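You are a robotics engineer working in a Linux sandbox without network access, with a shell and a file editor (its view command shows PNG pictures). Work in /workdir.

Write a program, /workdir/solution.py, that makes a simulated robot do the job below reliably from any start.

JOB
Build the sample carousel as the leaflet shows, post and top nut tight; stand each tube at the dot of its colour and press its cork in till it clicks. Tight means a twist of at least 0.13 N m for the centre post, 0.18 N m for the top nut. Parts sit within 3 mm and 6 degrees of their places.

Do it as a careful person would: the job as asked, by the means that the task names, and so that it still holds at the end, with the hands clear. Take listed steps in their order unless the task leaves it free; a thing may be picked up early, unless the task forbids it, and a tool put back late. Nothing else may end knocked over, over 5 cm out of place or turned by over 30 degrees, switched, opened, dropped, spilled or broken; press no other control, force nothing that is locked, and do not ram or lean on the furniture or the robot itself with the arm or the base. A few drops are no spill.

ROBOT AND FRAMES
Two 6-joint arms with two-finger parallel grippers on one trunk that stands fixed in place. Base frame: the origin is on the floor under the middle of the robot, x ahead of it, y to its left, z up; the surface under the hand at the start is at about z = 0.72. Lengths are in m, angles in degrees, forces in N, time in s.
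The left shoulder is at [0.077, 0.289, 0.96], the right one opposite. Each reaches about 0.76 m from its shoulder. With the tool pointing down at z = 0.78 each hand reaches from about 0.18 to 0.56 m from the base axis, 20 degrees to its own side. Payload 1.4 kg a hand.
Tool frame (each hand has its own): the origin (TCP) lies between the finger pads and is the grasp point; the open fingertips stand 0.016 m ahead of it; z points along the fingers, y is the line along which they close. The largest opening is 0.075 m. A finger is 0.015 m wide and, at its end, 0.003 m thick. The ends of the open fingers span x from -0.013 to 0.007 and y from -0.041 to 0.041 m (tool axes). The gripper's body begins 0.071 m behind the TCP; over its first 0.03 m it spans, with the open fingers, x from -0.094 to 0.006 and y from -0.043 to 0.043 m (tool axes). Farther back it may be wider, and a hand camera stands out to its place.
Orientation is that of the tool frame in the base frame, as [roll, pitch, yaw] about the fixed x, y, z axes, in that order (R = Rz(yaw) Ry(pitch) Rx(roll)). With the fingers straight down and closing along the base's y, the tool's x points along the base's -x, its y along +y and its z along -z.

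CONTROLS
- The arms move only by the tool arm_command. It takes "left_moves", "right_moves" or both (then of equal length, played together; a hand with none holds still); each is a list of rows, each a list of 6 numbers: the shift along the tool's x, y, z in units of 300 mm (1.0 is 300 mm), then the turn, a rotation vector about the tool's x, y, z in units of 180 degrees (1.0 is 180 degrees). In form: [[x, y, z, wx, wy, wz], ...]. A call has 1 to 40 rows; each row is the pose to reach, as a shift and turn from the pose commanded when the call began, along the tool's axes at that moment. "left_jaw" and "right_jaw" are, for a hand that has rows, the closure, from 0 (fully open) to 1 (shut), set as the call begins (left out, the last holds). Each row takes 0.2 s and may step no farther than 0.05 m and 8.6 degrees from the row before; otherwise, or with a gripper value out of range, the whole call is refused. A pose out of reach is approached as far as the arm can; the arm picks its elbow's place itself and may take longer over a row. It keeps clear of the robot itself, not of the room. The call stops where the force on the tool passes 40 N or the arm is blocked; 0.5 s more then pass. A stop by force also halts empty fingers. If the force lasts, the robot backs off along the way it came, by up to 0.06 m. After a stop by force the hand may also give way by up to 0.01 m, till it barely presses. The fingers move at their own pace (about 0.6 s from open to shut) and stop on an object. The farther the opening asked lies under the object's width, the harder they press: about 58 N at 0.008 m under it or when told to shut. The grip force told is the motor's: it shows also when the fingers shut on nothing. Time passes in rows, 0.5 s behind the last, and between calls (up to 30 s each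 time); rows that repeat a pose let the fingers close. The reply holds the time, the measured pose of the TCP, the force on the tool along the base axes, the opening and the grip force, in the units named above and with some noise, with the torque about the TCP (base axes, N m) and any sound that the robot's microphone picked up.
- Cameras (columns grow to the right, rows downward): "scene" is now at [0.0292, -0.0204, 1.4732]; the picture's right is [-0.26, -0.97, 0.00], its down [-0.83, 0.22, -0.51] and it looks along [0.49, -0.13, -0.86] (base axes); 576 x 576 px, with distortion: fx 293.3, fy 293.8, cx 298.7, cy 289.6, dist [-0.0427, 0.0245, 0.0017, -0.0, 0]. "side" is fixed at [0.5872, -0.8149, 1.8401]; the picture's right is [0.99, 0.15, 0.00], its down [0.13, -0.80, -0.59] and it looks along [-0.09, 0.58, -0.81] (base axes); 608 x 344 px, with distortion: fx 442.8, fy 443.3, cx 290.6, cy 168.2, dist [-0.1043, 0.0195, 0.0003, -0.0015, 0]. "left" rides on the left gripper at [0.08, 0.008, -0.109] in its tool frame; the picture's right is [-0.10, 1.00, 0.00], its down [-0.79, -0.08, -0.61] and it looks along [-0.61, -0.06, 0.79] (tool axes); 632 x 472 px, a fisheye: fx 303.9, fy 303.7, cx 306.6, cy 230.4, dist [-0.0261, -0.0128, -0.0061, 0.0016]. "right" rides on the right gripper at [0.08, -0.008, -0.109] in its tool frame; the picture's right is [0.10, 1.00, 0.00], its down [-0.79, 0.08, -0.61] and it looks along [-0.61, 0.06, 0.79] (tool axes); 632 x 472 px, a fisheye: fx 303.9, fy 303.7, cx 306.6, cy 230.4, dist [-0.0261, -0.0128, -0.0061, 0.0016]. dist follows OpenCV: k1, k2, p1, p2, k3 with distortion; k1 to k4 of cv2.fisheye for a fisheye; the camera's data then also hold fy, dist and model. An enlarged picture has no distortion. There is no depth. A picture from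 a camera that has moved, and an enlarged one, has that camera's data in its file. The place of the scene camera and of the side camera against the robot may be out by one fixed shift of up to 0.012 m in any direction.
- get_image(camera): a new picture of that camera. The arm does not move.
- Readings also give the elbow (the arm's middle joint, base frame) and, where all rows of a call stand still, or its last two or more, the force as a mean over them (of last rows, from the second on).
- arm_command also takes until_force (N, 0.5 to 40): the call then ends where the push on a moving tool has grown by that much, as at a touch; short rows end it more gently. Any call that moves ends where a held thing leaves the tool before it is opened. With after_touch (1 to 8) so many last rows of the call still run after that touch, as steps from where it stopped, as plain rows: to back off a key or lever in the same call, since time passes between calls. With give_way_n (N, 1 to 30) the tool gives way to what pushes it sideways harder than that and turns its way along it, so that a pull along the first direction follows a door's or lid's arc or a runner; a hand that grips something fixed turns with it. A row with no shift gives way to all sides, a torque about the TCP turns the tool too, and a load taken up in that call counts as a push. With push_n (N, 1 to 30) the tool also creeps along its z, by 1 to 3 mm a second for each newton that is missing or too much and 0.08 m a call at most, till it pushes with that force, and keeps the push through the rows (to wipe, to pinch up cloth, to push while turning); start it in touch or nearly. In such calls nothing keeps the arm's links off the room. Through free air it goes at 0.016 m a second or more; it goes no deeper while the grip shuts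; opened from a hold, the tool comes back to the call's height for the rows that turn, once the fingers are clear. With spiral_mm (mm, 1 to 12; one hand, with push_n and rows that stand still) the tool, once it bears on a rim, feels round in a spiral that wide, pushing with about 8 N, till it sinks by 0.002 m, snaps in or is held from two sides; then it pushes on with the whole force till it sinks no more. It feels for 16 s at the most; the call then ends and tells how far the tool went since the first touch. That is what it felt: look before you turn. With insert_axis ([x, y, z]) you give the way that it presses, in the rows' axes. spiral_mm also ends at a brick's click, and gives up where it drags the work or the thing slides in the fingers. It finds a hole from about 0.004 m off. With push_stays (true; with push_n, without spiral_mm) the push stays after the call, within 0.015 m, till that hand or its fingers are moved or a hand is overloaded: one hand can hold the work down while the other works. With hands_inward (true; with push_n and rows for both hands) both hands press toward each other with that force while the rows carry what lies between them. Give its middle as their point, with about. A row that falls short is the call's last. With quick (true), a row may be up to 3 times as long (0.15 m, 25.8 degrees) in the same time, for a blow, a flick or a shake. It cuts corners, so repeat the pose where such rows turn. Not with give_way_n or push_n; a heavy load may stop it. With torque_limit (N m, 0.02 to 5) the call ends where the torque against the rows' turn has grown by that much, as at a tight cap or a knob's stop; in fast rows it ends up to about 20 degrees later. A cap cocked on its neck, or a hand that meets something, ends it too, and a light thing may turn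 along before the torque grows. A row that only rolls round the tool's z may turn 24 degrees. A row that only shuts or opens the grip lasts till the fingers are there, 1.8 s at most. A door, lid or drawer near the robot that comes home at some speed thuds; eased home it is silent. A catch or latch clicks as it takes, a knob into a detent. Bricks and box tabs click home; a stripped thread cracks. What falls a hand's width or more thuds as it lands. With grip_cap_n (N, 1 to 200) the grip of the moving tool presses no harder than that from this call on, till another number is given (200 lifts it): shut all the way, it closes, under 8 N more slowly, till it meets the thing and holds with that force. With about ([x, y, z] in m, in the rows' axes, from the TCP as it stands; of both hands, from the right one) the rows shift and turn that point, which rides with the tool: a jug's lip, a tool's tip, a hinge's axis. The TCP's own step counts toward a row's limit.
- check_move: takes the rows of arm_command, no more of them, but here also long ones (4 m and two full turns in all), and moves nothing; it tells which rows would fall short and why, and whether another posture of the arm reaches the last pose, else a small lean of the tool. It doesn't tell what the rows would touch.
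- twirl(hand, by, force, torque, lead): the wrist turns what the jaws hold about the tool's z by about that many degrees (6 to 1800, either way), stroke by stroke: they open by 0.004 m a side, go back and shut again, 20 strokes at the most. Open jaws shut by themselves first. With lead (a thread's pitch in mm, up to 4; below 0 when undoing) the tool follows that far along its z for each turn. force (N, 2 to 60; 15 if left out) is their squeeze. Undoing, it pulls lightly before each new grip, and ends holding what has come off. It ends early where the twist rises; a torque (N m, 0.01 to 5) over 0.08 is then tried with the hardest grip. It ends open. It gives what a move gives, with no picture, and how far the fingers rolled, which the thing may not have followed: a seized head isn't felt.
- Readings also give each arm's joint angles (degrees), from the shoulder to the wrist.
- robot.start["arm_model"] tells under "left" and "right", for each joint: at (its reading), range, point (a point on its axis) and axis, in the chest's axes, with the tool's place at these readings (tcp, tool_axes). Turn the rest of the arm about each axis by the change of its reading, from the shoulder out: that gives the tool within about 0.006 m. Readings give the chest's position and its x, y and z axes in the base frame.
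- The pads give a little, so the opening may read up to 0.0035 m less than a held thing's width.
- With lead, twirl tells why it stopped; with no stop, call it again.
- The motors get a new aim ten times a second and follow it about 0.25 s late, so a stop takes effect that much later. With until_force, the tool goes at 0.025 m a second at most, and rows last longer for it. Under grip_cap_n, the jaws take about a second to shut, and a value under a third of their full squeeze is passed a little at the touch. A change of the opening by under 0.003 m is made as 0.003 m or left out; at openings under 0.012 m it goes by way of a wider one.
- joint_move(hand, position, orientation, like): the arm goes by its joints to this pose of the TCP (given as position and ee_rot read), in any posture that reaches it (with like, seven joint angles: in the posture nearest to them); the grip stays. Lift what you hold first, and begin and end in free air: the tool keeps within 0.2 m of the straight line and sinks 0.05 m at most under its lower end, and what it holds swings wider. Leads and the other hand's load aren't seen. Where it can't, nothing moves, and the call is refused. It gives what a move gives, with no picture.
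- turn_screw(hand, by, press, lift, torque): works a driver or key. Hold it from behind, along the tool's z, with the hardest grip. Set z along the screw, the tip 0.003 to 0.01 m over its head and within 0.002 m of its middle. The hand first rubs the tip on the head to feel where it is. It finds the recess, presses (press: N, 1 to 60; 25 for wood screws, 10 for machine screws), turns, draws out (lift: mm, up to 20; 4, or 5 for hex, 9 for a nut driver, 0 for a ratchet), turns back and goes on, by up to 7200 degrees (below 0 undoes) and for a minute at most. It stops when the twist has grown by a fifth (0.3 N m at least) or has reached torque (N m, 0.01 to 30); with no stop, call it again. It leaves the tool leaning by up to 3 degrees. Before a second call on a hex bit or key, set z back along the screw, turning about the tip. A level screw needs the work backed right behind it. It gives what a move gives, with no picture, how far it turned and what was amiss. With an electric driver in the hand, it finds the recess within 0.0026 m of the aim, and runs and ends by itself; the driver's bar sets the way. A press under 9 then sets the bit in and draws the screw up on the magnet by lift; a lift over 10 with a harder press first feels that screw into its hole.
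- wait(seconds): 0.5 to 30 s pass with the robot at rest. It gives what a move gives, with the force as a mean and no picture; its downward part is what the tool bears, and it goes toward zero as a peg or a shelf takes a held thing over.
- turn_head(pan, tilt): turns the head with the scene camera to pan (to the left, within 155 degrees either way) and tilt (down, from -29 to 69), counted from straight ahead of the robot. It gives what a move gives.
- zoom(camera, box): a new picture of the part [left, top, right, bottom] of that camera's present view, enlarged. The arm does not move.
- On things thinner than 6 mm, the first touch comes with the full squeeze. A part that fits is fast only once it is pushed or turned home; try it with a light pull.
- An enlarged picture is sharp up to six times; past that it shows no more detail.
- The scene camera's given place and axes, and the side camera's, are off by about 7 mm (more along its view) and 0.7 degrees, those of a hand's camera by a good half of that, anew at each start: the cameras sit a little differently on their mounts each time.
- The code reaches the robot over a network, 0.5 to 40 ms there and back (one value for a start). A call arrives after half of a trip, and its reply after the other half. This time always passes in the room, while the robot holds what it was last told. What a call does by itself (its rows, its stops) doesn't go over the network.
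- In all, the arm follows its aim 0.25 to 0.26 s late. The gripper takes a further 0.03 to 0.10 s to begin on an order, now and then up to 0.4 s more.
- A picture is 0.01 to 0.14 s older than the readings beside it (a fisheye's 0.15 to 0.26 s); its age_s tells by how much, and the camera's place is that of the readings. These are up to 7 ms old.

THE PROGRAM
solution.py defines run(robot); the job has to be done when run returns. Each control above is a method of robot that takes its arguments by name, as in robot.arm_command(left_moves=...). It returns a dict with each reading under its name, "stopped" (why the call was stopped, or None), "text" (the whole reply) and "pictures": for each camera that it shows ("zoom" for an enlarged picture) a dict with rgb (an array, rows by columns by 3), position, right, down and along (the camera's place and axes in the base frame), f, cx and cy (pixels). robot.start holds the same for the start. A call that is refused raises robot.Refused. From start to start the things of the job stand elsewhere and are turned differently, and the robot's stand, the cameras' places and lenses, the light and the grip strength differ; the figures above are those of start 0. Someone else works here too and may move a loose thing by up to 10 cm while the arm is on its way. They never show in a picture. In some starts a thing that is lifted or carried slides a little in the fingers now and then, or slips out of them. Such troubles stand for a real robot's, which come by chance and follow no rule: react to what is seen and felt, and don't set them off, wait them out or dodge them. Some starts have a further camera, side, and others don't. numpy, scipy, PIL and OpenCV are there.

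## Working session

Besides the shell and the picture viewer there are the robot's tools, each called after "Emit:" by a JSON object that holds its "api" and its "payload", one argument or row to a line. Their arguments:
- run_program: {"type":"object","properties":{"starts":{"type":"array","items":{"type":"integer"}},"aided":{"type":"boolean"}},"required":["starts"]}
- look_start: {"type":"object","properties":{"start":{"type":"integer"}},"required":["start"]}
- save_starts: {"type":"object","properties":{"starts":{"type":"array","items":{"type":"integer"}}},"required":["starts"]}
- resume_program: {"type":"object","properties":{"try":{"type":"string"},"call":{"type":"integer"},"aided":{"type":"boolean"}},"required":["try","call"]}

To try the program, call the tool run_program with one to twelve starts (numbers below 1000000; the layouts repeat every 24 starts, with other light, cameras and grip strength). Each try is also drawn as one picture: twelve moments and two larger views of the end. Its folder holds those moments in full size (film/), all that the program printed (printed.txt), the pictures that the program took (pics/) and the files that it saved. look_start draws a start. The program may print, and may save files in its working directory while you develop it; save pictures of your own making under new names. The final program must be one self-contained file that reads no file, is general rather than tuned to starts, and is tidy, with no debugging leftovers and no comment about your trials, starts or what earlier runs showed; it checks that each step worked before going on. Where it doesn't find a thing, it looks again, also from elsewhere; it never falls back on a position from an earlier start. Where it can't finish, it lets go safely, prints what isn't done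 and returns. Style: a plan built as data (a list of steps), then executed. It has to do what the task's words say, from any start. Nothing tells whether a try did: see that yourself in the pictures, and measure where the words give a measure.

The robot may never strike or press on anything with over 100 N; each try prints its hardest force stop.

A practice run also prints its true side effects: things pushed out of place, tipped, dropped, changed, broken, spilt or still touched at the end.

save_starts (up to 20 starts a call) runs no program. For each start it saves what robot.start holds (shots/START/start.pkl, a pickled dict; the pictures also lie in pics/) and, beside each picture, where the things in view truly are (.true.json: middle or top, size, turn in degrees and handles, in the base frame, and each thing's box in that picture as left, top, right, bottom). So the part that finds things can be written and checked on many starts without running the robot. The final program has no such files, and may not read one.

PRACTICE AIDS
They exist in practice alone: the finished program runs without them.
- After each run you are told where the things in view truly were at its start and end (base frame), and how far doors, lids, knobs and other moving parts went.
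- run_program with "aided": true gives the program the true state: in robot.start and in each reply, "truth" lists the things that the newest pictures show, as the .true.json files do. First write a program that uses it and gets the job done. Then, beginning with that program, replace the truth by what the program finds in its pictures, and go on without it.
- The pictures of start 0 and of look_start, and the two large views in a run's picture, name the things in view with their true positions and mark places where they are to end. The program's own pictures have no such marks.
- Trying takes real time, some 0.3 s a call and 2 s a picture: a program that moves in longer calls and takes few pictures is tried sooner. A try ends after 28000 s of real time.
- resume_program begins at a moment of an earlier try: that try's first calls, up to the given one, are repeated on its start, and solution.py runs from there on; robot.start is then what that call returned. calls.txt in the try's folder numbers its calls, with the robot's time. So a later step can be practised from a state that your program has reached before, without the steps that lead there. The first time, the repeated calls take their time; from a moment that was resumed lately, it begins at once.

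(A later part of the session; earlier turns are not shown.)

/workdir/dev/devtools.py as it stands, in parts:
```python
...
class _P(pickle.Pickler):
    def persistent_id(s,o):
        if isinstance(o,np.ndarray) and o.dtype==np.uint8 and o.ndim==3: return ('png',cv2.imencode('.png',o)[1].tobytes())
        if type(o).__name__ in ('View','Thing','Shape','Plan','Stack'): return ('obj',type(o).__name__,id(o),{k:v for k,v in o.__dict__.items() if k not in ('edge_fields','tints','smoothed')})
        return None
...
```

Emit:
{"api": "run_program", "payload": {
  "starts": [100,97,101,1008,1016,1024,1025,1011,1014,1015,1010,1027]
}}

```text
start 100: the program ran to its end; ended at 1595 s after 1018 calls; force stops 0; side effects: none; picture: runs/032_start100/film.png
truly, at the start (base frame, m): carousel base middle [0.45, -0.01, 0.736], turned -135.0 degrees; tube disc middle [0.234, -0.207, 0.729], turned -141.0 degrees; mint tube middle [0.617, 0.104, 0.771], turned -135.0 degrees; chamomile tube middle [0.595, 0.161, 0.771], turned -135.0 degrees; hibiscus tube middle [0.653, 0.139, 0.771], turned -135.0 degrees; lavender tube middle [0.527, 0.215, 0.767], turned 174.0 degrees; marigold tube middle [0.738, 0.217, 0.767], turned -74.0 degrees; cornflower tube middle [0.582, 0.069, 0.771], turned -135.0 degrees; rose tube middle [0.462, 0.149, 0.767], turned 42.0 degrees; centre post middle [0.371, -0.174, 0.731], turned -86.0 degrees; top nut middle [0.299, -0.076, 0.737], turned -161.0 degrees; cork middle [0.462, 0.246, 0.733], turned 79.0 degrees; cork middle [0.424, 0.197, 0.733], turned 61.0 degrees; cork middle [0.348, 0.081, 0.733], turned -93.0 degrees; cork middle [0.29, 0.106, 0.733], turned 165.0 degrees; cork middle [0.293, 0.015, 0.733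], turned 113.0 degrees
truly, at the end (base frame, m): carousel base middle [0.452, -0.011, 0.736], turned -140.0 degrees; tube disc middle [0.452, -0.011, 0.799], turned -37.0 degrees; mint tube middle [0.419, 0.029, 0.777], turned -147.0 degrees; chamomile tube middle [0.401, -0.012, 0.777], turned -162.0 degrees; hibiscus tube middle [0.422, -0.052, 0.777], turned -156.0 degrees; lavender tube middle [0.466, -0.061, 0.777], turned 130.0 degrees; marigold tube middle [0.5, -0.032, 0.777], turned 154.0 degrees; cornflower tube middle [0.498, 0.013, 0.777], turned -173.0 degrees; rose tube middle [0.463, 0.04, 0.777], turned 19.0 degrees; centre post middle [0.452, -0.011, 0.779], turned 87.0 degrees; top nut middle [0.452, -0.011, 0.825], turned 154.0 degrees; cork middle [0.5, -0.032, 0.826], turned 45.0 degrees; cork middle [0.466, -0.061, 0.826], turned 10.0 degrees; cork middle [0.422, -0.052, 0.826], turned -99.0 degrees; cork middle [0.419, 0.029, 0.826], turned 129.0 degrees; cork middle [0.401, -0.012, 0.826], turned 86.0 degrees
trouble with 'stand the post on the base's stud': the fingers missed the post
left: 0

start 97: the program ran to its end; ended at 1652 s after 1049 calls; force stops 0; side effects: none; picture: runs/032_start97/film.png
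truly, at the start (base frame, m): carousel base middle [0.494, 0.028, 0.736], turned -46.0 degrees; tube disc middle [0.28, -0.166, 0.729], turned -117.0 degrees; mint tube middle [0.653, 0.139, 0.771], turned -135.0 degrees; chamomile tube middle [0.585, 0.276, 0.767], turned -91.0 degrees; hibiscus tube middle [0.735, 0.159, 0.767], turned -42.0 degrees; lavender tube middle [0.645, 0.263, 0.767], turned -138.0 degrees; marigold tube middle [0.796, 0.283, 0.767], turned 121.0 degrees; cornflower tube middle [0.617, 0.104, 0.771], turned -135.0 degrees; rose tube middle [0.533, 0.22, 0.767], turned -14.0 degrees; centre post middle [0.385, 0.111, 0.731], turned -112.0 degrees; top nut middle [0.393, -0.077, 0.737], turned 129.0 degrees; cork middle [0.529, 0.315, 0.733], turned -37.0 degrees; cork middle [0.459, 0.233, 0.733], turned -97.0 degrees; cork middle [0.423, 0.185, 0.733], turned -139.0 degrees; cork middle [0.344, 0.164, 0.733], turned -101.0 degrees; cork middle [0.311, 0.061, 0.733], turned -125.0 degrees
truly, at the end (base frame, m): carousel base middle [0.497, 0.029, 0.736], turned -50.0 degrees; tube disc middle [0.497, 0.028, 0.799], turned -152.0 degrees; mint tube middle [0.458, -0.005, 0.777], turned -167.0 degrees; chamomile tube middle [0.499, -0.024, 0.777], turned -151.0 degrees; hibiscus tube middle [0.538, -0.002, 0.777], turned 16.0 degrees; lavender tube middle [0.547, 0.042, 0.777], turned -131.0 degrees; marigold tube middle [0.518, 0.076, 0.777], turned 104.0 degrees; cornflower tube middle [0.473, 0.074, 0.777], turned -153.0 degrees; rose tube middle [0.446, 0.038, 0.777], turned -49.0 degrees; centre post middle [0.497, 0.029, 0.779], turned 55.0 degrees; top nut middle [0.497, 0.029, 0.825], turned 105.0 degrees; cork middle [0.538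, -0.002, 0.826], turned -68.0 degrees; cork middle [0.499, -0.024, 0.826], turned -106.0 degrees; cork middle [0.446, 0.038, 0.826], turned -180.0 degrees; cork middle [0.518, 0.076, 0.826], turned -103.0 degrees; cork middle [0.473, 0.074, 0.826], turned -105.0 degrees
trouble with 'stand the post on the base's stud': the fingers missed the post
left: 0

start 101: the program ran to its end; ended at 2019 s after 1377 calls; force stops 0; side effects: none; picture: runs/032_start101/film.png
truly, at the start (base frame, m): carousel base middle [0.442, -0.159, 0.736], turned -135.0 degrees; tube disc middle [0.232, -0.363, 0.729], turned -140.0 degrees; mint tube middle [0.608, -0.014, 0.771], turned -143.0 degrees; chamomile tube middle [0.508, 0.063, 0.767], turned -178.0 degrees; hibiscus tube middle [0.648, 0.017, 0.771], turned -143.0 degrees; lavender tube middle [0.533, 0.142, 0.767], turned 51.0 degrees; marigold tube middle [0.688, 0.047, 0.771], turned -143.0 degrees; cornflower tube middle [0.62, -0.091, 0.767], turned -133.0 degrees; rose tube middle [0.554, 0.016, 0.771], turned -143.0 degrees; centre post middle [0.359, -0.292, 0.731], turned -130.0 degrees; top nut middle [0.32, -0.253, 0.737], turned -69.0 degrees; cork middle [0.412, 0.076, 0.733], turned -51.0 degrees; cork middle [0.395, -0.014, 0.733], turned -74.0 degrees; cork middle [0.334, 0.003, 0.733], turned -37.0 degrees; cork middle [0.354, -0.049, 0.733], turned -125.0 degrees; cork middle [0.299, -0.077, 0.733], turned -162.0 degrees
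truly, at the end (base frame, m): carousel base middle [0.429, -0.167, 0.736], turned -141.0 degrees; tube disc middle [0.429, -0.167, 0.799], turned -141.0 degrees; mint tube middle [0.396, -0.127, 0.777], turned -137.0 degrees; chamomile tube middle [0.377, -0.167, 0.777], turned 171.0 degrees; hibiscus tube middle [0.398, -0.208, 0.777], turned 154.0 degrees; lavender tube middle [0.441, -0.217, 0.777], turned 23.0 degrees; marigold tube middle [0.477, -0.189, 0.777], turned 28.0 degrees; cornflower tube middle [0.476, -0.144, 0.777], turned -157.0 degrees; rose tube middle [0.44, -0.116, 0.777], turned -124.0 degrees; centre post middle [0.429, -0.167, 0.779], turned 122.0 degrees; top nut middle [0.429, -0.167, 0.825], turned -105.0 degrees; cork middle [0.476, -0.144, 0.826], turned -76.0 degrees; cork middle [0.398, -0.208, 0.826], turned -105.0 degrees; cork middle [0.44, -0.116, 0.826], turned -95.0 degrees; cork middle [0.377, -0.167, 0.826], turned -139.0 degrees; cork middle [0.396, -0.127, 0.826], turned 151.0 degrees
trouble with 'slide the disc onto the post': the disc does not go in
trouble with 'slide the disc onto the post': the disc does not go in
left: 0

start 1008: the program ran to its end; ended at 1947 s after 1270 calls; force stops 0; side effects: none; picture: runs/032_start1008/film.png
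truly, at the start (base frame, m): carousel base middle [0.472, -0.131, 0.736], turned -135.0 degrees; tube disc middle [0.252, -0.338, 0.729], turned -111.0 degrees; mint tube middle [0.681, 0.015, 0.771], turned -135.0 degrees; chamomile tube middle [0.66, 0.073, 0.771], turned -135.0 degrees; hibiscus tube middle [0.717, 0.05, 0.771], turned -135.0 degrees; lavender tube middle [0.555, 0.161, 0.767], turned 76.0 degrees; marigold tube middle [0.762, 0.201, 0.767], turned -159.0 degrees; cornflower tube middle [0.646, -0.02, 0.771], turned -135.0 degrees; rose tube middle [0.598, 0.063, 0.768], turned 114.0 degrees; centre post middle [0.429, -0.287, 0.731], turned -93.0 degrees; top nut middle [0.368, -0.043, 0.737], turned 107.0 degrees; cork middle [0.584, 0.118, 0.733], turned -125.0 degrees; cork middle [0.514, 0.097, 0.733], turned 130.0 degrees; cork middle [0.515, 0.01, 0.733], turned -151.0 degrees; cork middle [0.402, 0.054, 0.733], turned -63.0 degrees; cork middle [0.36, -0.232, 0.733], turned -50.0 degrees
truly, at the end (base frame, m): carousel base middle [0.465, -0.135, 0.736], turned -147.0 degrees; tube disc middle [0.464, -0.135, 0.799], turned -148.0 degrees; mint tube middle [0.436, -0.092, 0.777], turned 171.0 degrees; chamomile tube middle [0.414, -0.13, 0.777], turned 178.0 degrees; hibiscus tube middle [0.428, -0.173, 0.777], turned 134.0 degrees; lavender tube middle [0.471, -0.187, 0.777], turned -111.0 degrees; marigold tube middle [0.509, -0.162, 0.777], turned 78.0 degrees; cornflower tube middle [0.513, -0.118, 0.777], turned -115.0 degrees; rose tube middle [0.481, -0.087, 0.777], turned 64.0 degrees; centre post middle [0.465, -0.135, 0.779], turned 100.0 degrees; top nut middle [0.465, -0.135, 0.825], turned 56.0 degrees; cork middle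 [0.584, 0.118, 0.733], turned -125.0 degrees; cork middle [0.514, 0.097, 0.733], turned 130.0 degrees; cork middle [0.515, 0.01, 0.733], turned -151.0 degrees; cork middle [0.402, 0.054, 0.733], turned -63.0 degrees; cork middle [0.346, -0.248, 0.733], turned -51.0 degrees
trouble with 'stand the post on the base's stud': the held thing left the tool
trouble with 'slide the disc onto the post': the disc does not go in
trouble with 'stand the purple tube at its dot': the held thing left the tool
trouble with 'stand the purple tube at its dot': the purple tube is not seen where it should be
trouble with 'stand the pink tube at its dot': the held thing left the tool
left: 0

start 1016: the program ran to its end; ended at 517 s after 317 calls; force stops 0; side effects: sc post on the floor; picture: runs/032_start1016/film.png
truly, at the start (base frame, m): carousel base middle [0.477, -0.053, 0.736], turned -135.0 degrees; tube disc middle [0.238, -0.262, 0.729], turned -143.0 degrees; mint tube middle [0.672, 0.036, 0.767], turned -145.0 degrees; chamomile tube middle [0.595, 0.191, 0.767], turned -125.0 degrees; hibiscus tube middle [0.708, 0.074, 0.767], turned -102.0 degrees; lavender tube middle [0.566, 0.236, 0.767], turned 122.0 degrees; marigold tube middle [0.738, 0.224, 0.767], turned 89.0 degrees; cornflower tube middle [0.617, 0.033, 0.771], turned -135.0 degrees; rose tube middle [0.595, 0.091, 0.771], turned -135.0 degrees; centre post middle [0.407, -0.17, 0.731], turned 98.0 degrees; top nut middle [0.314, -0.114, 0.737], turned 140.0 degrees; cork middle [0.449, 0.175, 0.733], turned 151.0 degrees; cork middle [0.509, 0.157, 0.733], turned -95.0 degrees; cork middle [0.419, 0.099, 0.733], turned -179.0 degrees; cork middle [0.355, 0.081, 0.733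], turned 99.0 degrees; cork middle [0.301, 0.013, 0.733], turned 31.0 degrees
truly, at the end (base frame, m): carousel base middle [0.477, -0.053, 0.736], turned -135.0 degrees; tube disc middle [0.238, -0.262, 0.729], turned -143.0 degrees; mint tube middle [0.672, 0.036, 0.767], turned -145.0 degrees; chamomile tube middle [0.595, 0.191, 0.767], turned -125.0 degrees; hibiscus tube middle [0.708, 0.074, 0.767], turned -102.0 degrees; lavender tube middle [0.566, 0.236, 0.767], turned 122.0 degrees; marigold tube middle [0.738, 0.224, 0.767], turned 89.0 degrees; cornflower tube middle [0.617, 0.033, 0.771], turned -135.0 degrees; rose tube middle [0.595, 0.091, 0.771], turned -135.0 degrees; centre post middle [0.51, -0.142, 0.011], turned -120.0 degrees; top nut middle [0.314, -0.114, 0.737], turned 140.0 degrees; cork middle [0.571, 0.135, 0.735], turned 163.0 degrees; cork middle [0.509, 0.157, 0.733], turned -95.0 degrees; cork middle [0.419, 0.099, 0.733], turned -179.0 degrees; cork middle [0.355, 0.081, 0.733], turned 99.0 degrees; cork middle [0.301, 0.013, 0.733], turned 31.0 degrees
trouble with 'stand the post on the base's stud': the held thing left the tool
trouble with 'stand the post on the base's stud': the post is not seen where it should be
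trouble with 'stand the post on the base's stud': the post is not seen where it should be
trouble with 'stand the post on the base's stud': the post is not seen where it should be
trouble with 'stand the post on the base's stud': the post is not seen where it should be
left: crash ~~~~~~^^^
_pickle.PicklingError: Can't pickle <class '<run_path>.Grip'>: import of module '<run_path>' failed

start 1024: the program ran to its end; ended at 786 s after 436 calls; force stops 0; side effects: sc post on the floor; picture: runs/032_start1024/film.png
truly, at the start (base frame, m): carousel base middle [0.477, 0.018, 0.736], turned -135.0 degrees; tube disc middle [0.25, -0.19, 0.729], turned -120.0 degrees; mint tube middle [0.648, 0.132, 0.771], turned -144.0 degrees; chamomile tube middle [0.635, 0.192, 0.771], turned -144.0 degrees; hibiscus tube middle [0.688, 0.162, 0.771], turned -144.0 degrees; lavender tube middle [0.711, 0.311, 0.767], turned -40.0 degrees; marigold tube middle [0.68, 0.382, 0.767], turned -101.0 degrees; cornflower tube middle [0.607, 0.103, 0.771], turned -144.0 degrees; rose tube middle [0.532, 0.235, 0.767], turned -69.0 degrees; centre post middle [0.367, -0.083, 0.731], turned -21.0 degrees; top nut middle [0.314, -0.023, 0.737], turned -154.0 degrees; cork middle [0.551, 0.296, 0.733], turned 126.0 degrees; cork middle [0.447, 0.181, 0.733], turned 103.0 degrees; cork middle [0.392, 0.209, 0.733], turned -82.0 degrees; cork middle [0.368, 0.115, 0.733], turned -166.0 degrees; cork middle [0.323, 0.05, 0.733], turned 60.0 degrees
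truly, at the end (base frame, m): carousel base middle [0.477, 0.018, 0.736], turned -135.0 degrees; tube disc middle [0.25, -0.19, 0.729], turned -120.0 degrees; mint tube middle [0.648, 0.132, 0.771], turned -144.0 degrees; chamomile tube middle [0.635, 0.192, 0.771], turned -144.0 degrees; hibiscus tube middle [0.688, 0.162, 0.771], turned -144.0 degrees; lavender tube middle [0.711, 0.311, 0.767], turned -40.0 degrees; marigold tube middle [0.68, 0.382, 0.767], turned -101.0 degrees; cornflower tube middle [0.607, 0.103, 0.771], turned -144.0 degrees; rose tube middle [0.532, 0.235, 0.767], turned -69.0 degrees; centre post middle [-0.055, 0.291, 0.011], turned -142.0 degrees; top nut middle [0.314, -0.023, 0.737], turned -154.0 degrees; cork middle [0.551, 0.296, 0.733], turned 126.0 degrees; cork middle [0.447, 0.181, 0.733], turned 103.0 degrees; cork middle [0.392, 0.209, 0.733], turned -82.0 degrees; cork middle [0.368, 0.115, 0.733], turned -166.0 degrees; cork middle [0.323, 0.05, 0.733], turned 60.0 degrees
trouble with 'stand the post on the base's stud': the post has slipped out of the fingers
trouble with 'stand the post on the base's stud': the held thing left the tool
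trouble with 'stand the post on the base's stud': the held thing left the tool
trouble with 'stand the post on the base's stud': the post is not seen where it should be
trouble with 'stand the post on the base's stud': the post is not seen where it should be
left: 12

start 1025: the program ran to its end; ended at 347 s after 207 calls; force stops 0; side effects: none; picture: runs/032_start1025/film.png
truly, at the start (base frame, m): carousel base middle [0.477, -0.124, 0.736], turned -135.0 degrees; tube disc middle [0.249, -0.329, 0.729], turned -148.0 degrees; mint tube middle [0.671, -0.045, 0.767], turned 46.0 degrees; chamomile tube middle [0.579, 0.115, 0.767], turned -58.0 degrees; hibiscus tube middle [0.688, 0.033, 0.771], turned -135.0 degrees; lavender tube middle [0.611, 0.214, 0.767], turned -133.0 degrees; marigold tube middle [0.755, 0.146, 0.767], turned -124.0 degrees; cornflower tube middle [0.617, -0.037, 0.771], turned -135.0 degrees; rose tube middle [0.595, 0.02, 0.771], turned -135.0 degrees; centre post middle [0.412, -0.257, 0.731], turned -97.0 degrees; top nut middle [0.44, 0.096, 0.737], turned 96.0 degrees; cork middle [0.497, 0.121, 0.733], turned -27.0 degrees; cork middle [0.506, 0.035, 0.733], turned 138.0 degrees; cork middle [0.421, 0.039, 0.733], turned -128.0 degrees; cork middle [0.369, 0.013, 0.733], turned 87.0 degrees; cork middle [0.335, -0.163, 0.733], turned 99.0 degrees
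truly, at the end (base frame, m): carousel base middle [0.477, -0.124, 0.736], turned -135.0 degrees; tube disc middle [0.249, -0.329, 0.729], turned -148.0 degrees; mint tube middle [0.671, -0.045, 0.767], turned 46.0 degrees; chamomile tube middle [0.579, 0.115, 0.767], turned -58.0 degrees; hibiscus tube middle [0.688, 0.033, 0.771], turned -135.0 degrees; lavender tube middle [0.611, 0.214, 0.767], turned -133.0 degrees; marigold tube middle [0.755, 0.146, 0.767], turned -124.0 degrees; cornflower tube middle [0.617, -0.037, 0.771], turned -135.0 degrees; rose tube middle [0.595, 0.02, 0.771], turned -135.0 degrees; centre post middle [0.438, -0.111, 0.751], turned -141.0 degrees; top nut middle [0.44, 0.096, 0.737], turned 96.0 degrees; cork middle [0.497, 0.121, 0.733], turned -27.0 degrees; cork middle [0.506, 0.035, 0.733], turned 138.0 degrees; cork middle [0.421, 0.039, 0.733], turned -128.0 degrees; cork middle [0.369, 0.013, 0.733], turned 87.0 degrees; cork middle [0.335, -0.163, 0.733], turned 99.0 degrees
trouble with 'stand the post on the base's stud': the held thing left the tool
trouble with 'stand the post on the base's stud': the post is not seen where it should be
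left: crash ~~~~~~^^^
_pickle.PicklingError: Can't pickle <class '<run_path>.Grip'>: import of module '<run_path>' failed

start 1011: the program ran to its end; ended at 247 s after 164 calls; force stops 0; side effects: sc post is still touched; picture: runs/032_start1011/film.png
truly, at the start (base frame, m): carousel base middle [0.475, 0.0, 0.736], turned -90.0 degrees; tube disc middle [0.445, -0.307, 0.729], turned -85.0 degrees; mint tube middle [0.555, 0.181, 0.767], turned -81.0 degrees; chamomile tube middle [0.405, 0.213, 0.767], turned 2.0 degrees; hibiscus tube middle [0.554, 0.249, 0.767], turned -69.0 degrees; lavender tube middle [0.457, 0.285, 0.771], turned -90.0 degrees; marigold tube middle [0.522, 0.384, 0.767], turned 128.0 degrees; cornflower tube middle [0.525, 0.125, 0.767], turned 72.0 degrees; rose tube middle [0.457, 0.185, 0.771], turned -90.0 degrees; centre post middle [0.5, -0.156, 0.731], turned -128.0 degrees; top nut middle [0.429, -0.168, 0.737], turned 13.0 degrees; cork middle [0.353, 0.269, 0.733], turned -139.0 degrees; cork middle [0.345, 0.181, 0.733], turned -176.0 degrees; cork middle [0.335, 0.124, 0.733], turned -167.0 degrees; cork middle [0.325, 0.053, 0.733], turned 13.0 degrees; cork middle [0.341, -0.047, 0.733], turned 174.0 degrees
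truly, at the end (base frame, m): carousel base middle [0.475, 0.0, 0.736], turned -90.0 degrees; tube disc middle [0.445, -0.307, 0.729], turned -85.0 degrees; mint tube middle [0.555, 0.181, 0.767], turned -81.0 degrees; chamomile tube middle [0.405, 0.213, 0.767], turned 2.0 degrees; hibiscus tube middle [0.554, 0.249, 0.767], turned -69.0 degrees; lavender tube middle [0.457, 0.285, 0.771], turned -90.0 degrees; marigold tube middle [0.522, 0.384, 0.767], turned 128.0 degrees; cornflower tube middle [0.525, 0.125, 0.767], turned 72.0 degrees; rose tube middle [0.457, 0.185, 0.771], turned -90.0 degrees; centre post middle [0.297, -0.114, 0.731], turned 138.0 degrees; top nut middle [0.428, -0.169, 0.737], turned 12.0 degrees; cork middle [0.353, 0.269, 0.733], turned -139.0 degrees; cork middle [0.345, 0.181, 0.733], turned -176.0 degrees; cork middle [0.335, 0.124, 0.733], turned -167.0 degrees; cork middle [0.325, 0.053, 0.733], turned 13.0 degrees; cork middle [0.341, -0.047, 0.733], turned 174.0 degrees
trouble with 'stand the post on the base's stud': the post has slipped out of the fingers
left: crash ~~~~~~^^^
_pickle.PicklingError: Can't pickle <class '<run_path>.Grip'>: import of module '<run_path>' failed

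start 1014: the program ran to its end; ended at 1558 s after 983 calls; force stops 0; side effects: none; picture: runs/032_start1014/film.png
truly, at the start (base frame, m): carousel base middle [0.425, -0.05, 0.736], turned -90.0 degrees; tube disc middle [0.425, -0.336, 0.729], turned -101.0 degrees; mint tube middle [0.487, 0.175, 0.771], turned -87.0 degrees; chamomile tube middle [0.36, 0.125, 0.767], turned -65.0 degrees; hibiscus tube middle [0.485, 0.225, 0.771], turned -87.0 degrees; lavender tube middle [0.367, 0.311, 0.767], turned -89.0 degrees; marigold tube middle [0.298, 0.297, 0.767], turned -116.0 degrees; cornflower tube middle [0.49, 0.125, 0.771], turned -87.0 degrees; rose tube middle [0.433, 0.147, 0.771], turned -87.0 degrees; centre post middle [0.475, -0.195, 0.731], turned -22.0 degrees; top nut middle [0.289, -0.118, 0.737], turned -80.0 degrees; cork middle [0.264, 0.238, 0.733], turned 136.0 degrees; cork middle [0.296, 0.09, 0.733], turned 124.0 degrees; cork middle [0.35, 0.077, 0.733], turned -180.0 degrees; cork middle [0.282, 0.002, 0.733], turned -87.0 degrees; cork middle [0.272, -0.065, 0.733], turned -121.0 degrees
truly, at the end (base frame, m): carousel base middle [0.397, -0.068, 0.736], turned -145.0 degrees; tube disc middle [0.397, -0.068, 0.799], turned -42.0 degrees; mint tube middle [0.367, -0.025, 0.777], turned -116.0 degrees; chamomile tube middle [0.345, -0.065, 0.777], turned -76.0 degrees; hibiscus tube middle [0.363, -0.106, 0.777], turned 170.0 degrees; lavender tube middle [0.406, -0.119, 0.777], turned 139.0 degrees; marigold tube middle [0.443, -0.093, 0.777], turned 134.0 degrees; cornflower tube middle [0.518, -0.048, 0.733], turned 10.0 degrees; rose tube middle [0.412, -0.018, 0.777], turned -90.0 degrees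; centre post middle [0.397, -0.068, 0.779], turned 177.0 degrees; top nut middle [0.397, -0.068, 0.825], turned -117.0 degrees; cork middle [0.264, 0.238, 0.733], turned 136.0 degrees; cork middle [0.296, 0.09, 0.733], turned 124.0 degrees; cork middle [0.35, 0.077, 0.733], turned -180.0 degrees; cork middle [0.282, 0.002, 0.733], turned -87.0 degrees; cork middle [0.272, -0.065, 0.733], turned -121.0 degrees
trouble with 'stand the post on the base's stud': the held thing left the tool
 hand: stopped in row 6 (right hand): the held thing left the tool; the commanded pose is now the measured one
trouble with 'stand the blue tube at its dot': the held thing left the tool
trouble with 'stand the blue tube at its dot': the fingers missed the blue tube
left: crash ~~~~~~^^^
_pickle.PicklingError: Can't pickle <class '<run_path>.Grip'>: import of module '<run_path>' failed

start 1015: the program ran to its end; ended at 1775 s after 1058 calls; force stops 0; side effects: sc tube1 on the floor; picture: runs/032_start1015/film.png
truly, at the start (base frame, m): carousel base middle [0.425, -0.05, 0.736], turned -90.0 degrees; tube disc middle [0.403, -0.34, 0.729], turned -76.0 degrees; mint tube middle [0.463, 0.16, 0.771], turned -90.0 degrees; chamomile tube middle [0.323, 0.224, 0.767], turned 13.0 degrees; hibiscus tube middle [0.501, 0.203, 0.767], turned 157.0 degrees; lavender tube middle [0.381, 0.345, 0.767], turned 8.0 degrees; marigold tube middle [0.439, 0.363, 0.767], turned 145.0 degrees; cornflower tube middle [0.463, 0.11, 0.771], turned -90.0 degrees; rose tube middle [0.301, 0.058, 0.767], turned 109.0 degrees; centre post middle [0.425, -0.2, 0.731], turned -62.0 degrees; top nut middle [0.365, -0.211, 0.737], turned -73.0 degrees; cork middle [0.265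, 0.128, 0.733], turned 24.0 degrees; cork middle [0.349, 0.075, 0.733], turned -1.0 degrees; cork middle [0.262, 0.003, 0.733], turned 111.0 degrees; cork middle [0.299, -0.05, 0.733], turned -84.0 degrees; cork middle [0.251, -0.138, 0.733], turned 15.0 degrees
truly, at the end (base frame, m): carousel base middle [0.398, -0.054, 0.736], turned -110.0 degrees; tube disc middle [0.398, -0.054, 0.799], turned -6.0 degrees; mint tube middle [0.349, -0.036, 0.778], turned -113.0 degrees; chamomile tube middle [1.458, 0.086, 0.013], turned 170.0 degrees; hibiscus tube middle [0.52, 0.138, 0.734], turned -147.0 degrees; lavender tube middle [0.479, 0.256, 0.76], turned 63.0 degrees; marigold tube middle [0.45, -0.048, 0.777], turned 25.0 degrees; cornflower tube middle [0.426, -0.01, 0.777], turned -123.0 degrees; rose tube middle [0.381, -0.005, 0.777], turned 100.0 degrees; centre post middle [0.398, -0.054, 0.779], turned 162.0 degrees; top nut middle [0.398, -0.054, 0.825], turned -112.0 degrees; cork middle [0.265, 0.128, 0.733], turned 24.0 degrees; cork middle [0.349, 0.075, 0.733], turned -1.0 degrees; cork middle [0.262, 0.003, 0.733], turned 111.0 degrees; cork middle [0.293, -0.047, 0.733], turned -74.0 degrees; cork middle [0.251, -0.138, 0.733], turned 15.0 degrees
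trouble with 'stand the post on the base's stud': the held thing left the tool
trouble with 'stand the post on the base's stud': the held thing left the tool
trouble with 'slide the disc onto the post': the held thing left the tool
 hand: stopped in row 6 (right hand): the held thing left the tool; the commanded pose is now the measured one
trouble with 'stand the yellow tube at its dot': the held thing left the tool
left: crash ~~~~~~^^^
_pickle.PicklingError: Can't pickle <class '<run_path>.Grip'>: import of module '<run_path>' failed

start 1010: the program ran to its end; ended at 1520 s after 979 calls; force stops 0; side effects: none; picture: runs/032_start1010/film.png
truly, at the start (base frame, m): carousel base middle [0.525, -0.05, 0.736], turned -90.0 degrees; tube disc middle [0.513, -0.352, 0.729], turned -100.0 degrees; mint tube middle [0.578, 0.139, 0.771], turned -88.0 degrees; chamomile tube middle [0.452, 0.197, 0.767], turned -138.0 degrees; hibiscus tube middle [0.576, 0.189, 0.771], turned -88.0 degrees; lavender tube middle [0.442, 0.308, 0.767], turned -22.0 degrees; marigold tube middle [0.538, 0.355, 0.767], turned -162.0 degrees; cornflower tube middle [0.579, 0.089, 0.771], turned -88.0 degrees; rose tube middle [0.431, 0.108, 0.767], turned 122.0 degrees; centre post middle [0.455, -0.204, 0.731], turned 148.0 degrees; top nut middle [0.546, -0.211, 0.737], turned 136.0 degrees; cork middle [0.399, 0.237, 0.733], turned 71.0 degrees; cork middle [0.379, 0.117, 0.733], turned 90.0 degrees; cork middle [0.357, 0.034, 0.733], turned -22.0 degrees; cork middle [0.398, -0.035, 0.733], turned -74.0 degrees; cork middle [0.38, -0.093, 0.733], turned 92.0 degrees
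truly, at the end (base frame, m): carousel base middle [0.52, -0.05, 0.736], turned -93.0 degrees; tube disc middle [0.52, -0.05, 0.799], turned -93.0 degrees; mint tube middle [0.468, -0.047, 0.777], turned -101.0 degrees; chamomile tube middle [0.486, -0.089, 0.777], turned -161.0 degrees; hibiscus tube middle [0.529, -0.102, 0.777], turned -119.0 degrees; lavender tube middle [0.566, -0.075, 0.777], turned -136.0 degrees; marigold tube middle [0.568, -0.03, 0.777], turned 114.0 degrees; cornflower tube middle [0.535, -0.001, 0.777], turned -82.0 degrees; rose tube middle [0.49, -0.008, 0.777], turned 103.0 degrees; centre post middle [0.52, -0.05, 0.779], turned 126.0 degrees; top nut middle [0.52, -0.05, 0.825], turned 111.0 degrees; cork middle [0.399, 0.237, 0.733], turned 71.0 degrees; cork middle [0.379, 0.117, 0.733], turned 90.0 degrees; cork middle [0.357, 0.034, 0.733], turned -22.0 degrees; cork middle [0.398, -0.035, 0.733], turned -74.0 degrees; cork middle [0.38, -0.093, 0.733], turned 92.0 degrees
trouble with 'stand the post on the base's stud': the held thing left the tool
trouble with 'stand the purple tube at its dot': something holds the right hand back
trouble with 'stand the pink tube at its dot': the held thing left the tool
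trouble with 'stand the orange tube at its dot': the held thing left the tool
left: 0

start 1027: the program ran to its end; ended at 1775 s after 1121 calls; force stops 0; side effects: none; picture: runs/032_start1027/film.png
truly, at the start (base frame, m): carousel base middle [0.474, -0.04, 0.736], turned -135.0 degrees; tube disc middle [0.257, -0.249, 0.729], turned -144.0 degrees; mint tube middle [0.653, 0.069, 0.771], turned -135.0 degrees; chamomile tube middle [0.588, 0.23, 0.767], turned -129.0 degrees; hibiscus tube middle [0.688, 0.104, 0.771], turned -135.0 degrees; lavender tube middle [0.642, 0.311, 0.767], turned -32.0 degrees; marigold tube middle [0.739, 0.218, 0.767], turned -131.0 degrees; cornflower tube middle [0.617, 0.033, 0.771], turned -135.0 degrees; rose tube middle [0.549, 0.188, 0.767], turned -8.0 degrees; centre post middle [0.369, -0.113, 0.731], turned -38.0 degrees; top nut middle [0.399, -0.181, 0.737], turned -13.0 degrees; cork middle [0.478, 0.2, 0.733], turned -134.0 degrees; cork middle [0.449, 0.114, 0.733], turned -170.0 degrees; cork middle [0.527, 0.121, 0.733], turned -77.0 degrees; cork middle [0.358, 0.068, 0.733], turned -140.0 degrees; cork middle [0.332, -0.006, 0.733], turned -130.0 degrees
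truly, at the end (base frame, m): carousel base middle [0.485, -0.034, 0.736], turned -148.0 degrees; tube disc middle [0.484, -0.034, 0.799], turned 160.0 degrees; mint tube middle [0.457, 0.01, 0.777], turned 117.0 degrees; chamomile tube middle [0.433, -0.028, 0.777], turned -164.0 degrees; hibiscus tube middle [0.447, -0.07, 0.777], turned 148.0 degrees; lavender tube middle [0.49, -0.085, 0.777], turned -115.0 degrees; marigold tube middle [0.528, -0.062, 0.777], turned 38.0 degrees; cornflower tube middle [0.686, -0.017, 0.735], turned 112.0 degrees; rose tube middle [0.502, 0.015, 0.777], turned 122.0 degrees; centre post middle [0.485, -0.034, 0.779], turned 67.0 degrees; top nut middle [0.485, -0.034, 0.825], turned 2.0 degrees; cork middle [0.478, 0.2, 0.733], turned -134.0 degrees; cork middle [0.449, 0.114, 0.733], turned -170.0 degrees; cork middle [0.504, 0.125, 0.733], turned -74.0 degrees; cork middle [0.358, 0.068, 0.733], turned -140.0 degrees; cork middle [0.332, -0.006, 0.733], turned -130.0 degrees
trouble with 'stand the post on the base's stud': the post has slipped out of the fingers
trouble with 'stand the post on the base's stud': the held thing left the tool
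trouble with 'stand the pink tube at its dot': the held thing left the tool
trouble with 'stand the blue tube at its dot': the held thing left the tool
trouble with 'stand the blue tube at its dot': the blue tube is not seen where it should be
left: crash ~~~~~~^^^
_pickle.PicklingError: Can't pickle <class '<run_path>.Grip'>: import of module '<run_path>' failed
```

```bash
cd /workdir; sed -i "s/in ('View','Thing','Shape','Plan','Stack')/in ('View','Thing','Shape','Plan','Stack','Grip')/" dev/devtools.py; sed -n 55,150p runs/032_start100/dev.log | grep -v "moved left\|moved right to \[ [234].* 10" | cut -c1-200
```

```text
 [85] examine 
  [87] moved right to [ 305 -193  927] off 2.4 mm 0.3 deg F [0. 0. 0.] w 75.1 cpu 0.0
  [88] fit POST_recog 0.55 at [ 371.2 -142.8  731.1] moved [-0.1 -1.2 -4.5 -0.1 -0.  -0. ]
  [88] fit POST_right 0.51 at [ 373.4 -192.7  731.2] moved [-0.1  0.1  2.   0.  -0.  -0. ]
 [88] pick post at [ 371 -143  731] axis [ 0.05 -1.    0.  ]: right lean -92 az 190 mark 9
  [90] moved right to [ 371 -182  807] off 3.0 mm 0.7 deg F [0. 0. 1.] w 33.5 cpu 0.1
  [91] fit POST_recog 0.66 at [ 370.1 -143.   730.2] moved [ 0.8 -1.1  0.2 -0.4 -0.  -0. ]
  [91] fit POST_right 0.55 at [ 372.8 -192.9  730.1] moved [ 0.1 -0.   2.  -0.   0.  -0. ]
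  [92] push 0 miss [-0.4 -1.2  0.3] turn [-0.2  0.2  0. ] Fz 0.1 Tz -0.01 w 33.5
  [93] push 0 miss [ 0.  -0.4 -0.3] turn [-0.1  0.   0.2] Fz 0.6 Tz -0.01 w 33.5
  [94] closed w 0.0 g 15
== trouble: call 94, t 158, real 446, cpu 54
>> [94] trouble with 'stand the post on the base's stud': the fingers missed the post
 [94] withdraw left 0.0751
 [94] withdraw right 0.0000
  [97] push 0 miss [-1.9 -0.6 -2.7] turn [-0.4  0.5 -0. ] Fz -1.8 Tz 0.02 w 36.0
  [99] moved right to [ 219 -263  981] off 1.8 mm 0.6 deg F [1. 1. 0.] w 36.0 cpu 0.1
 [99] look_again 
  [121] moved right to [420 -35 906] off 4.4 mm 0.3 deg F [-1. -1.  0.] w 75.1 cpu 0.0
  [122] fit STACK_match 0.91 at [456.  -18.  719.5] moved [ 0.9 -0.5 -0.5 -0.  -0.   0.1]
  found dis 65 [ 235 -211], cor 63 [300   8], cor 63 [474 235], cor 61 [434 188], cor 61 [355  74], cor 58 [206 -79], cor 58 [298  99], cor 58 [225   0], nut 52 [303 -82], pos 43 [352 -86] lying, pin 
== stand base's stud: call 122, t 196, real 589, cpu 79
 [122] examine 
  [124] moved right to [ 318 -127  877] off 5.0 mm 0.6 deg F [ 1.  1. -0.] w 75.1 cpu 0.0
  [125] fit POST_recog 0.54 at [351.5 -87.4 731.2] moved [-0.2 -1.   1.1 -0.4  0.  -0. ]
  [125] fit POST_right 0.52 at [ 356.6 -137.2  731.5] moved [-0.3  0.2  1.9  0.1 -0.  -0. ]
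 [125] pick post at [352 -87 731] axis [ 0.11 -0.99 -0.  ]: right lean 84 az 9 mark 6
  [127] moved right to [ 354 -128  807] off 3.2 mm 0.5 deg F [-1.  0.  1.] w 33.1 cpu 0.2
  [128] fit POST_recog 0.71 at [350.4 -86.5 730.3] moved [ 0.7 -1.  -1.  -0.3 -0.  -0. ]
  [128] fit POST_right 0.64 at [ 356.  -136.2  730.1] moved [ 0.2 -0.   1.9 -0.   0.   0. ]
  [129] push 0 miss [-0.2 -1.1  0.1] turn [ 0.   0.3 -0.1] Fz 0.9 Tz -0.03 w 33.1
  [130] push 0 miss [-1.   0.2 -0.5] turn [ 0.   0.4 -0. ] Fz 1.0 Tz 0.04 w 33.1
  [131] closed w 21.2 g 34
  [132] push 0 miss [-6.6 -3.4 -6.1] turn [-1.   1.   0.3] Fz -3.9 Tz -0.01 w 21.2
  [134] fit POST_load 0.81 at [342.6 -89.2 762.3] moved [ 1.5 -2.5  0.3 -0.2 -0.4  0. ]
 [134] put_down at [ 353 -173  731] axis [0.5  0.87 0.  ] az 0
  [136] moved right to [ 374 -137  770] off 6.2 mm 1.5 deg F [ 1.  1. -2.] w 21.2 cpu 0.3
  [137] fit POST_load 0.77 at [ 357.  -167.2  755.2] moved [ 5.4  1.2  0.3  1.4 -6.5 -0. ]
  [138] push 0 miss [ 4.7 -0.3  2.5] turn [ 0.4 -0.5 -0. ] Fz -0.1 Tz 0.01 w 21.2
  [139] push 4.5 miss [ 2.4  2.  -0.2] turn [ 0.5 -0.4  0. ] Fz 2.9 Tz -0.05 w 21.2
  [140] push 1 miss [2.3 1.4 0.8] turn [ 0.3 -0.4  0.1] Fz -0.5 Tz 0.01 w 21.2
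 [140] let_go 
  [142] push 0 miss [-2.7 -2.4 -4.6] turn [-0.4  0.8 -0.2] Fz 0.6 Tz -0.02 w 33.1
 [142] pick post at [ 356 -171  731] axis [0.5  0.87 0.  ]: left lean -52 az 180 mark 6
  [144] moved right to [ 219 -263  981] off 2.9 mm 1.2 deg F [1. 1. 0.] w 33.1 cpu 0.1
  [148] fit POST_recog 0.68 at [ 358.6 -171.6  731.3] moved [ 0.1 -2.8  1.1  0.3  0.1  0. ]
  [148] fit POST_right 0.53 at [ 383.8 -128.6  731.2] moved [ 0.1  0.1  2.1  0.1 -0.1  0. ]
  [149] push 0 miss [-3.2  0.2 -0.6] turn [-0.  -0.  -0.4] Fz 2.0 Tz 0.01 w 33.3
  [150] push 0 miss [-0.4 -0.7  0.3] turn [ 0.1  0.1 -0. ] Fz -1.9 Tz -0.01 w 33.3
  [151] closed w 21.1 g 37
  [152] push 0 miss [ -5.7   6.2 -13. ] turn [1.4 1.4 0.1] Fz -3.8 Tz -0.01 w 21.1
  [153] push 0 miss [ 0.7  1.1 -0.4] turn [0.5 0.1 0.2] Fz -3.1 Tz 0.02 w 21.1
  [155] fit POST_load 0.81 at [ 359.5 -169.9  770.2] moved [ 0.2  1.4  1.6  0.6  0.5 -0. ]
 [155] put_down at [366 148 720] axis [0. 0. 1.] az 90
  [158] fit POST_load 0.84 at [368.1 142.2 748.9] moved [-0.2 -0.1  0.3 -0.1 -0.2  0. ]
  [159] push 0 miss [ 1.2 -1.3  0.5] turn [-0.1 -0.5 -0.1] Fz 0.0 Tz -0.02 w 20.9
  [160] push 4.5 miss [-1.1  1.7 -2.6] turn [0.4 0.7 0.1] Fz 1.2 Tz 0.00 w 20.9
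  [161] push 1 miss [0.1 1.4 0.5] turn [-0.   0.3  0.3] Fz -0.3 Tz -0.02 w 20.9
 [161] let_go 
  [163] push 0 miss [ 0.3 -0.1 -1.7] turn [-0.1  0.2  0.1] Fz -0.9 Tz 0.01 w 32.9
 [163] pick post at [366 149 720] axis [-0.  0.  1.]: left lean 16 az 425 mark 16
  [166] fit POST_recog 0.64 at [364.9 147.4 719.3] moved [ 1.9 -1.  -0.7  0.1  0.1  0. ]
  [167] push 0 miss [ 1.4 -1.   3.3] turn [-0.2 -0.5 -0.4] Fz -0.1 Tz 0.00 w 32.9
  [168] push 0 miss [-0.2 -0.8  0.6] turn [-0.2 -0.2 -0.2] Fz 1.4 Tz -0.05 w 32.9
  [169] closed w 21.1 g 37
  [170] push 0 miss [-4.3  3.1 -6.5] turn [0.3 1.2 0.2] Fz -3.1 Tz -0.02 w 21.1
  [172] fit POST_load 0.71 at [359.6 151.2 751.2] moved [-0.4 -0.3 -1.6  0.4  0.5 -0. ]
  [175] fit POST_load 0.68 at [456.3 -19.2 780.5] moved [-0.  -0.   0.1 -0.  -0.  -0. ]
  [176] fit STACK_match 0.90 at [455.3 -20.7 719. ] moved [-1.4  2.4 -0.5  0.   0.1 -0.3]
  [177] push 0 miss [ 2.1 -0.3  0.3] turn [ 0.  -0.3  0. ] Fz -1.5 Tz 0.00 w 21.1
 [177] work_in catch 0.0114 az 185
  [178] push 0 miss [-1.   0.7 -2.9] turn [-0.1  0.2  0. ] Fz -1.4 Tz 0.01 w 21.1
  [179] push 2 miss [-1.5  0.4 -2.5] turn [ 0.4  0.3 -0.1] Fz 0.6 Tz -0.02 w 21.1
  [180] push 3 miss [-1.1  1.3  2. ] turn [ 0. -0. -0.] Fz 5.0 Tz 0.03 w 21.1
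  [182] fit STACK_match 0.88 at [454.8 -20.1 718. ] moved [ 0.8 -0.  -1.  -0.   0.1  0.1]
  [182] fit POST_on_ca 0.58 at [454.8 -20.  741.3] moved [ 0.5  0.8 -0.3  0.3 -0.2  0. ]
  [183] push 0 miss [-0.  -0.3  0.9] turn [-0.1 -0.3 -0.2] Fz -1.2 Tz -0.01 w 21.1
 [183] let_go 
  [185] push 0 miss [-0.1  0.7 -1.8] turn [-0.2 -0.1  0.1] Fz -2.3 Tz 0.03 w 33.1
  [187] fit STACK_match 0.87 at [455.5 -20.3 719.3] moved [-0.7 -0.4  1.3  0.   0.1  0.1]
  [187] fit POST_on_ca 0.64 at [455.3 -19.9 743.2] moved [-0.2 -0.3  0.6  0.2 -0.1  0. ]
>> [187] done: stand the post on the base's stud
== tightten the post: call 187, t 344, real 782, cpu 115
  [191] moved right to [456 -21 859] off 2.9 mm 0.2 deg F [-4. -3. -1.] w 33.1 cpu 0.2
```

```bash
cd /workdir; grep -n "DROP\|left the tool\|^>> .*trouble" runs/032_*/dev.log | grep -v "!!" | cut -c1-170 | sed 's/runs.032_start//; s/.dev.log//; s/trouble with//'
```

```text
100:67:>> [94]  'stand the post on the base's stud': the fingers missed the post
1008:70:## [100] DROP post at [ 381 -106  809] axis [-0.99 -0.03 -0.1 ]
1008:72:>> [102]  'stand the post on the base's stud': the held thing left the tool
1008:376:>> [418]  'slide the disc onto the post': the disc does not go in
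1008:651:## [710] DROP purple tube at [ 368 -285  862] axis [-0.01  0.    1.  ]
1008:653:>> [712]  'stand the purple tube at its dot': the held thing left the tool
1008:679:>> [756]  'stand the purple tube at its dot': the purple tube is not seen where it should be
1008:717:## [810] DROP pink tube at [ 474 -100  742] axis [0. 0. 1.]
1008:719:>> [812]  'stand the pink tube at its dot': the held thing left the tool
1008:859:## [972] DROP yellow tube at [ 406 -140  807] axis [-0.01 -0.    1.  ]
1008:861:>> [974]  'stand the yellow tube at its dot': the held thing left the tool
1008:1048:>> [1181]  'stand the purple tube at its dot': the purple tube is not seen where it should be
101:306:>> [333]  'slide the disc onto the post': the disc does not go in
101:452:>> [493]  'slide the disc onto the post': the disc does not go in
1010:76:## [106] DROP post at [ 453 -203  722] axis [0.   0.01 1.  ]
1010:78:>> [108]  'stand the post on the base's stud': the held thing left the tool
1010:531:>> [575]  'stand the purple tube at its dot': something holds the right hand back
1010:655:## [719] DROP pink tube at [490 -12 790] axis [ 0. -0.  1.]
1010:657:>> [721]  'stand the pink tube at its dot': the held thing left the tool
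1010:709:## [798] DROP orange tube at [570 -32 826] axis [-0.01 -0.01  1.  ]
1010:711:>> [800]  'stand the orange tube at its dot': the held thing left the tool
1011:68:## [98] DROP post at [ 503 -144  762] axis [-0.65 -0.76  0.02]
1011:70:>> [102]  'stand the post on the base's stud': the post has slipped out of the fingers
1011:112:## [162] DROP post at [306 -92 730] axis [-0.71 -0.71  0.03]
1011:146:    raise Stopped('the held thing left the tool')
1011:147:<run_path>.Stopped: the held thing left the tool
1011:200:    raise Stopped('the held thing left the tool')
1011:201:<run_path>.Stopped: the held thing left the tool
1014:70:## [99] DROP post at [ 248 -212  909] axis [0.87 0.5  0.02]
1014:73:>> [101]  'stand the post on the base's stud': the held thing left the tool
1014:512:>> [548]  'tighten the top nut': the right hand: stopped in row 6 (right hand): the held thing left the tool; the commanded pos
1014:849:## [892] DROP blue tube at [440 -48 800] axis [ 0. -0.  1.]
1014:851:>> [894]  'stand the blue tube at its dot': the held thing left the tool
1014:879:>> [940]  'stand the blue tube at its dot': the fingers missed the blue tube
1015:70:## [99] DROP post at [ 410 -158  889] axis [-0.09 -1.   -0.  ]
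1015:73:>> [101]  'stand the post on the base's stud': the held thing left the tool
1015:118:## [166] DROP post at [ 416 -199  722] axis [0.02 0.01 1.  ]
1015:120:>> [168]  'stand the post on the base's stud': the held thing left the tool
1015:279:## [346] DROP disc at [411 -49 836] axis [0. 0. 1.]
1015:281:>> [348]  'slide the disc onto the post': the held thing left the tool
1015:500:>> [584]  'tighten the top nut': the right hand: stopped in row 6 (right hand): the held thing left the tool; the commanded pos
1015:550:## [651] DROP yellow tube at [305 227 817] axis [-0.01 -0.    1.  ]
1015:553:>> [653]  'stand the yellow tube at its dot': the held thing left the tool
1015:590:## [710] DROP yellow tube at [246 204 965] axis [ 0.76  0.65 -0.02]
1015:594:>> [712]  'stand the yellow tube at its dot': the held thing left the tool
1015:624:## [764] DROP purple tube at [422 270 855] axis [-0.01 -0.    1.  ]
1015:626:>> [766]  'stand the purple tube at its dot': the held thing left the tool
1015:715:>> [870]  'stand the purple tube at its dot': the purple tube is not seen where it should be
1015:846:>> [1013]  'stand the red tube at its dot': no grip takes the red tube toward its place
1016:73:## [103] DROP post at [409 115 775] axis [-0.03 -0.02  1.  ]
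1016:76:>> [105]  'stand the post on the base's stud': the held thing left the tool
1016:100:>> [142]  'stand the post on the base's stud': the post is not seen where it should be
1016:127:>> [188]  'stand the post on the base's stud': the post is not seen where it should be
1016:154:>> [234]  'stand the post on the base's stud': the post is not seen where it should be
1016:178:>> [271]  'stand the post on the base's stud': the post is not seen where it should be
1024:71:>> [100]  'stand the post on the base's stud': the post has slipped out of the fingers
1024:106:## [149] DROP post at [ 334 -114  768] axis [0.9  0.45 0.02]
1024:108:>> [151]  'stand the post on the base's stud': the held thing left the tool
1024:165:## [229] DROP post at [384  70 895] axis [-0.75 -0.03  0.66]
1024:169:>> [231]  'stand the post on the base's stud': the held thing left the tool
1024:194:>> [271]  'stand the post on the base's stud': the post is not seen where it should be
1024:218:>> [308]  'stand the post on the base's stud': the post is not seen where it should be
1024:245:>> [354]  'stand the post on the base's stud': the post is not seen where it should be
1024:270:>> [394]  'stand the post on the base's stud': the post is not seen where it should be
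1024:294:>> [431]  'stand the post on the base's stud': the post is not seen where it should be
1025:89:## [119] DROP post at [ 417 -182  800] axis [-0.58  0.78  0.23]
1025:91:>> [121]  'stand the post on the base's stud': the held thing left the tool
1025:116:>> [161]  'stand the post on the base's stud': the post is not seen where it should be
1027:67:## [96] DROP post at [342 -90 756] axis [ 0.79 -0.61 -0.  ]
1027:69:>> [100]  'stand the post on the base's stud': the post has slipped out of the fingers
1027:105:## [151] DROP post at [ 332 -156  738] axis [ 0.5   0.87 -0.  ]
1027:107:>> [153]  'stand the post on the base's stud': the held thing left the tool
1027:564:## [626] DROP pink tube at [556 175 768] axis [-0.02  0.02  1.  ]
1027:566:>> [628]  'stand the pink tube at its dot': the held thing left the tool
1027:735:## [814] DROP blue tube at [616  36 775] axis [-0.01 -0.01  1.  ]
1027:737:>> [816]  'stand the blue tube at its dot': the held thing left the tool
1027:810:>> [904]  'stand the blue tube at its dot': the blue tube is not seen where it should be
1027:895:## [1011] DROP orange tube at [366 -91 868] axis [-0.01 -0.    1.  ]
1027:898:>> [1013]  'stand the orange tube at its dot': the held thing left the tool
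97:71:>> [101]  'stand the post on the base's stud': the fingers missed the post
```

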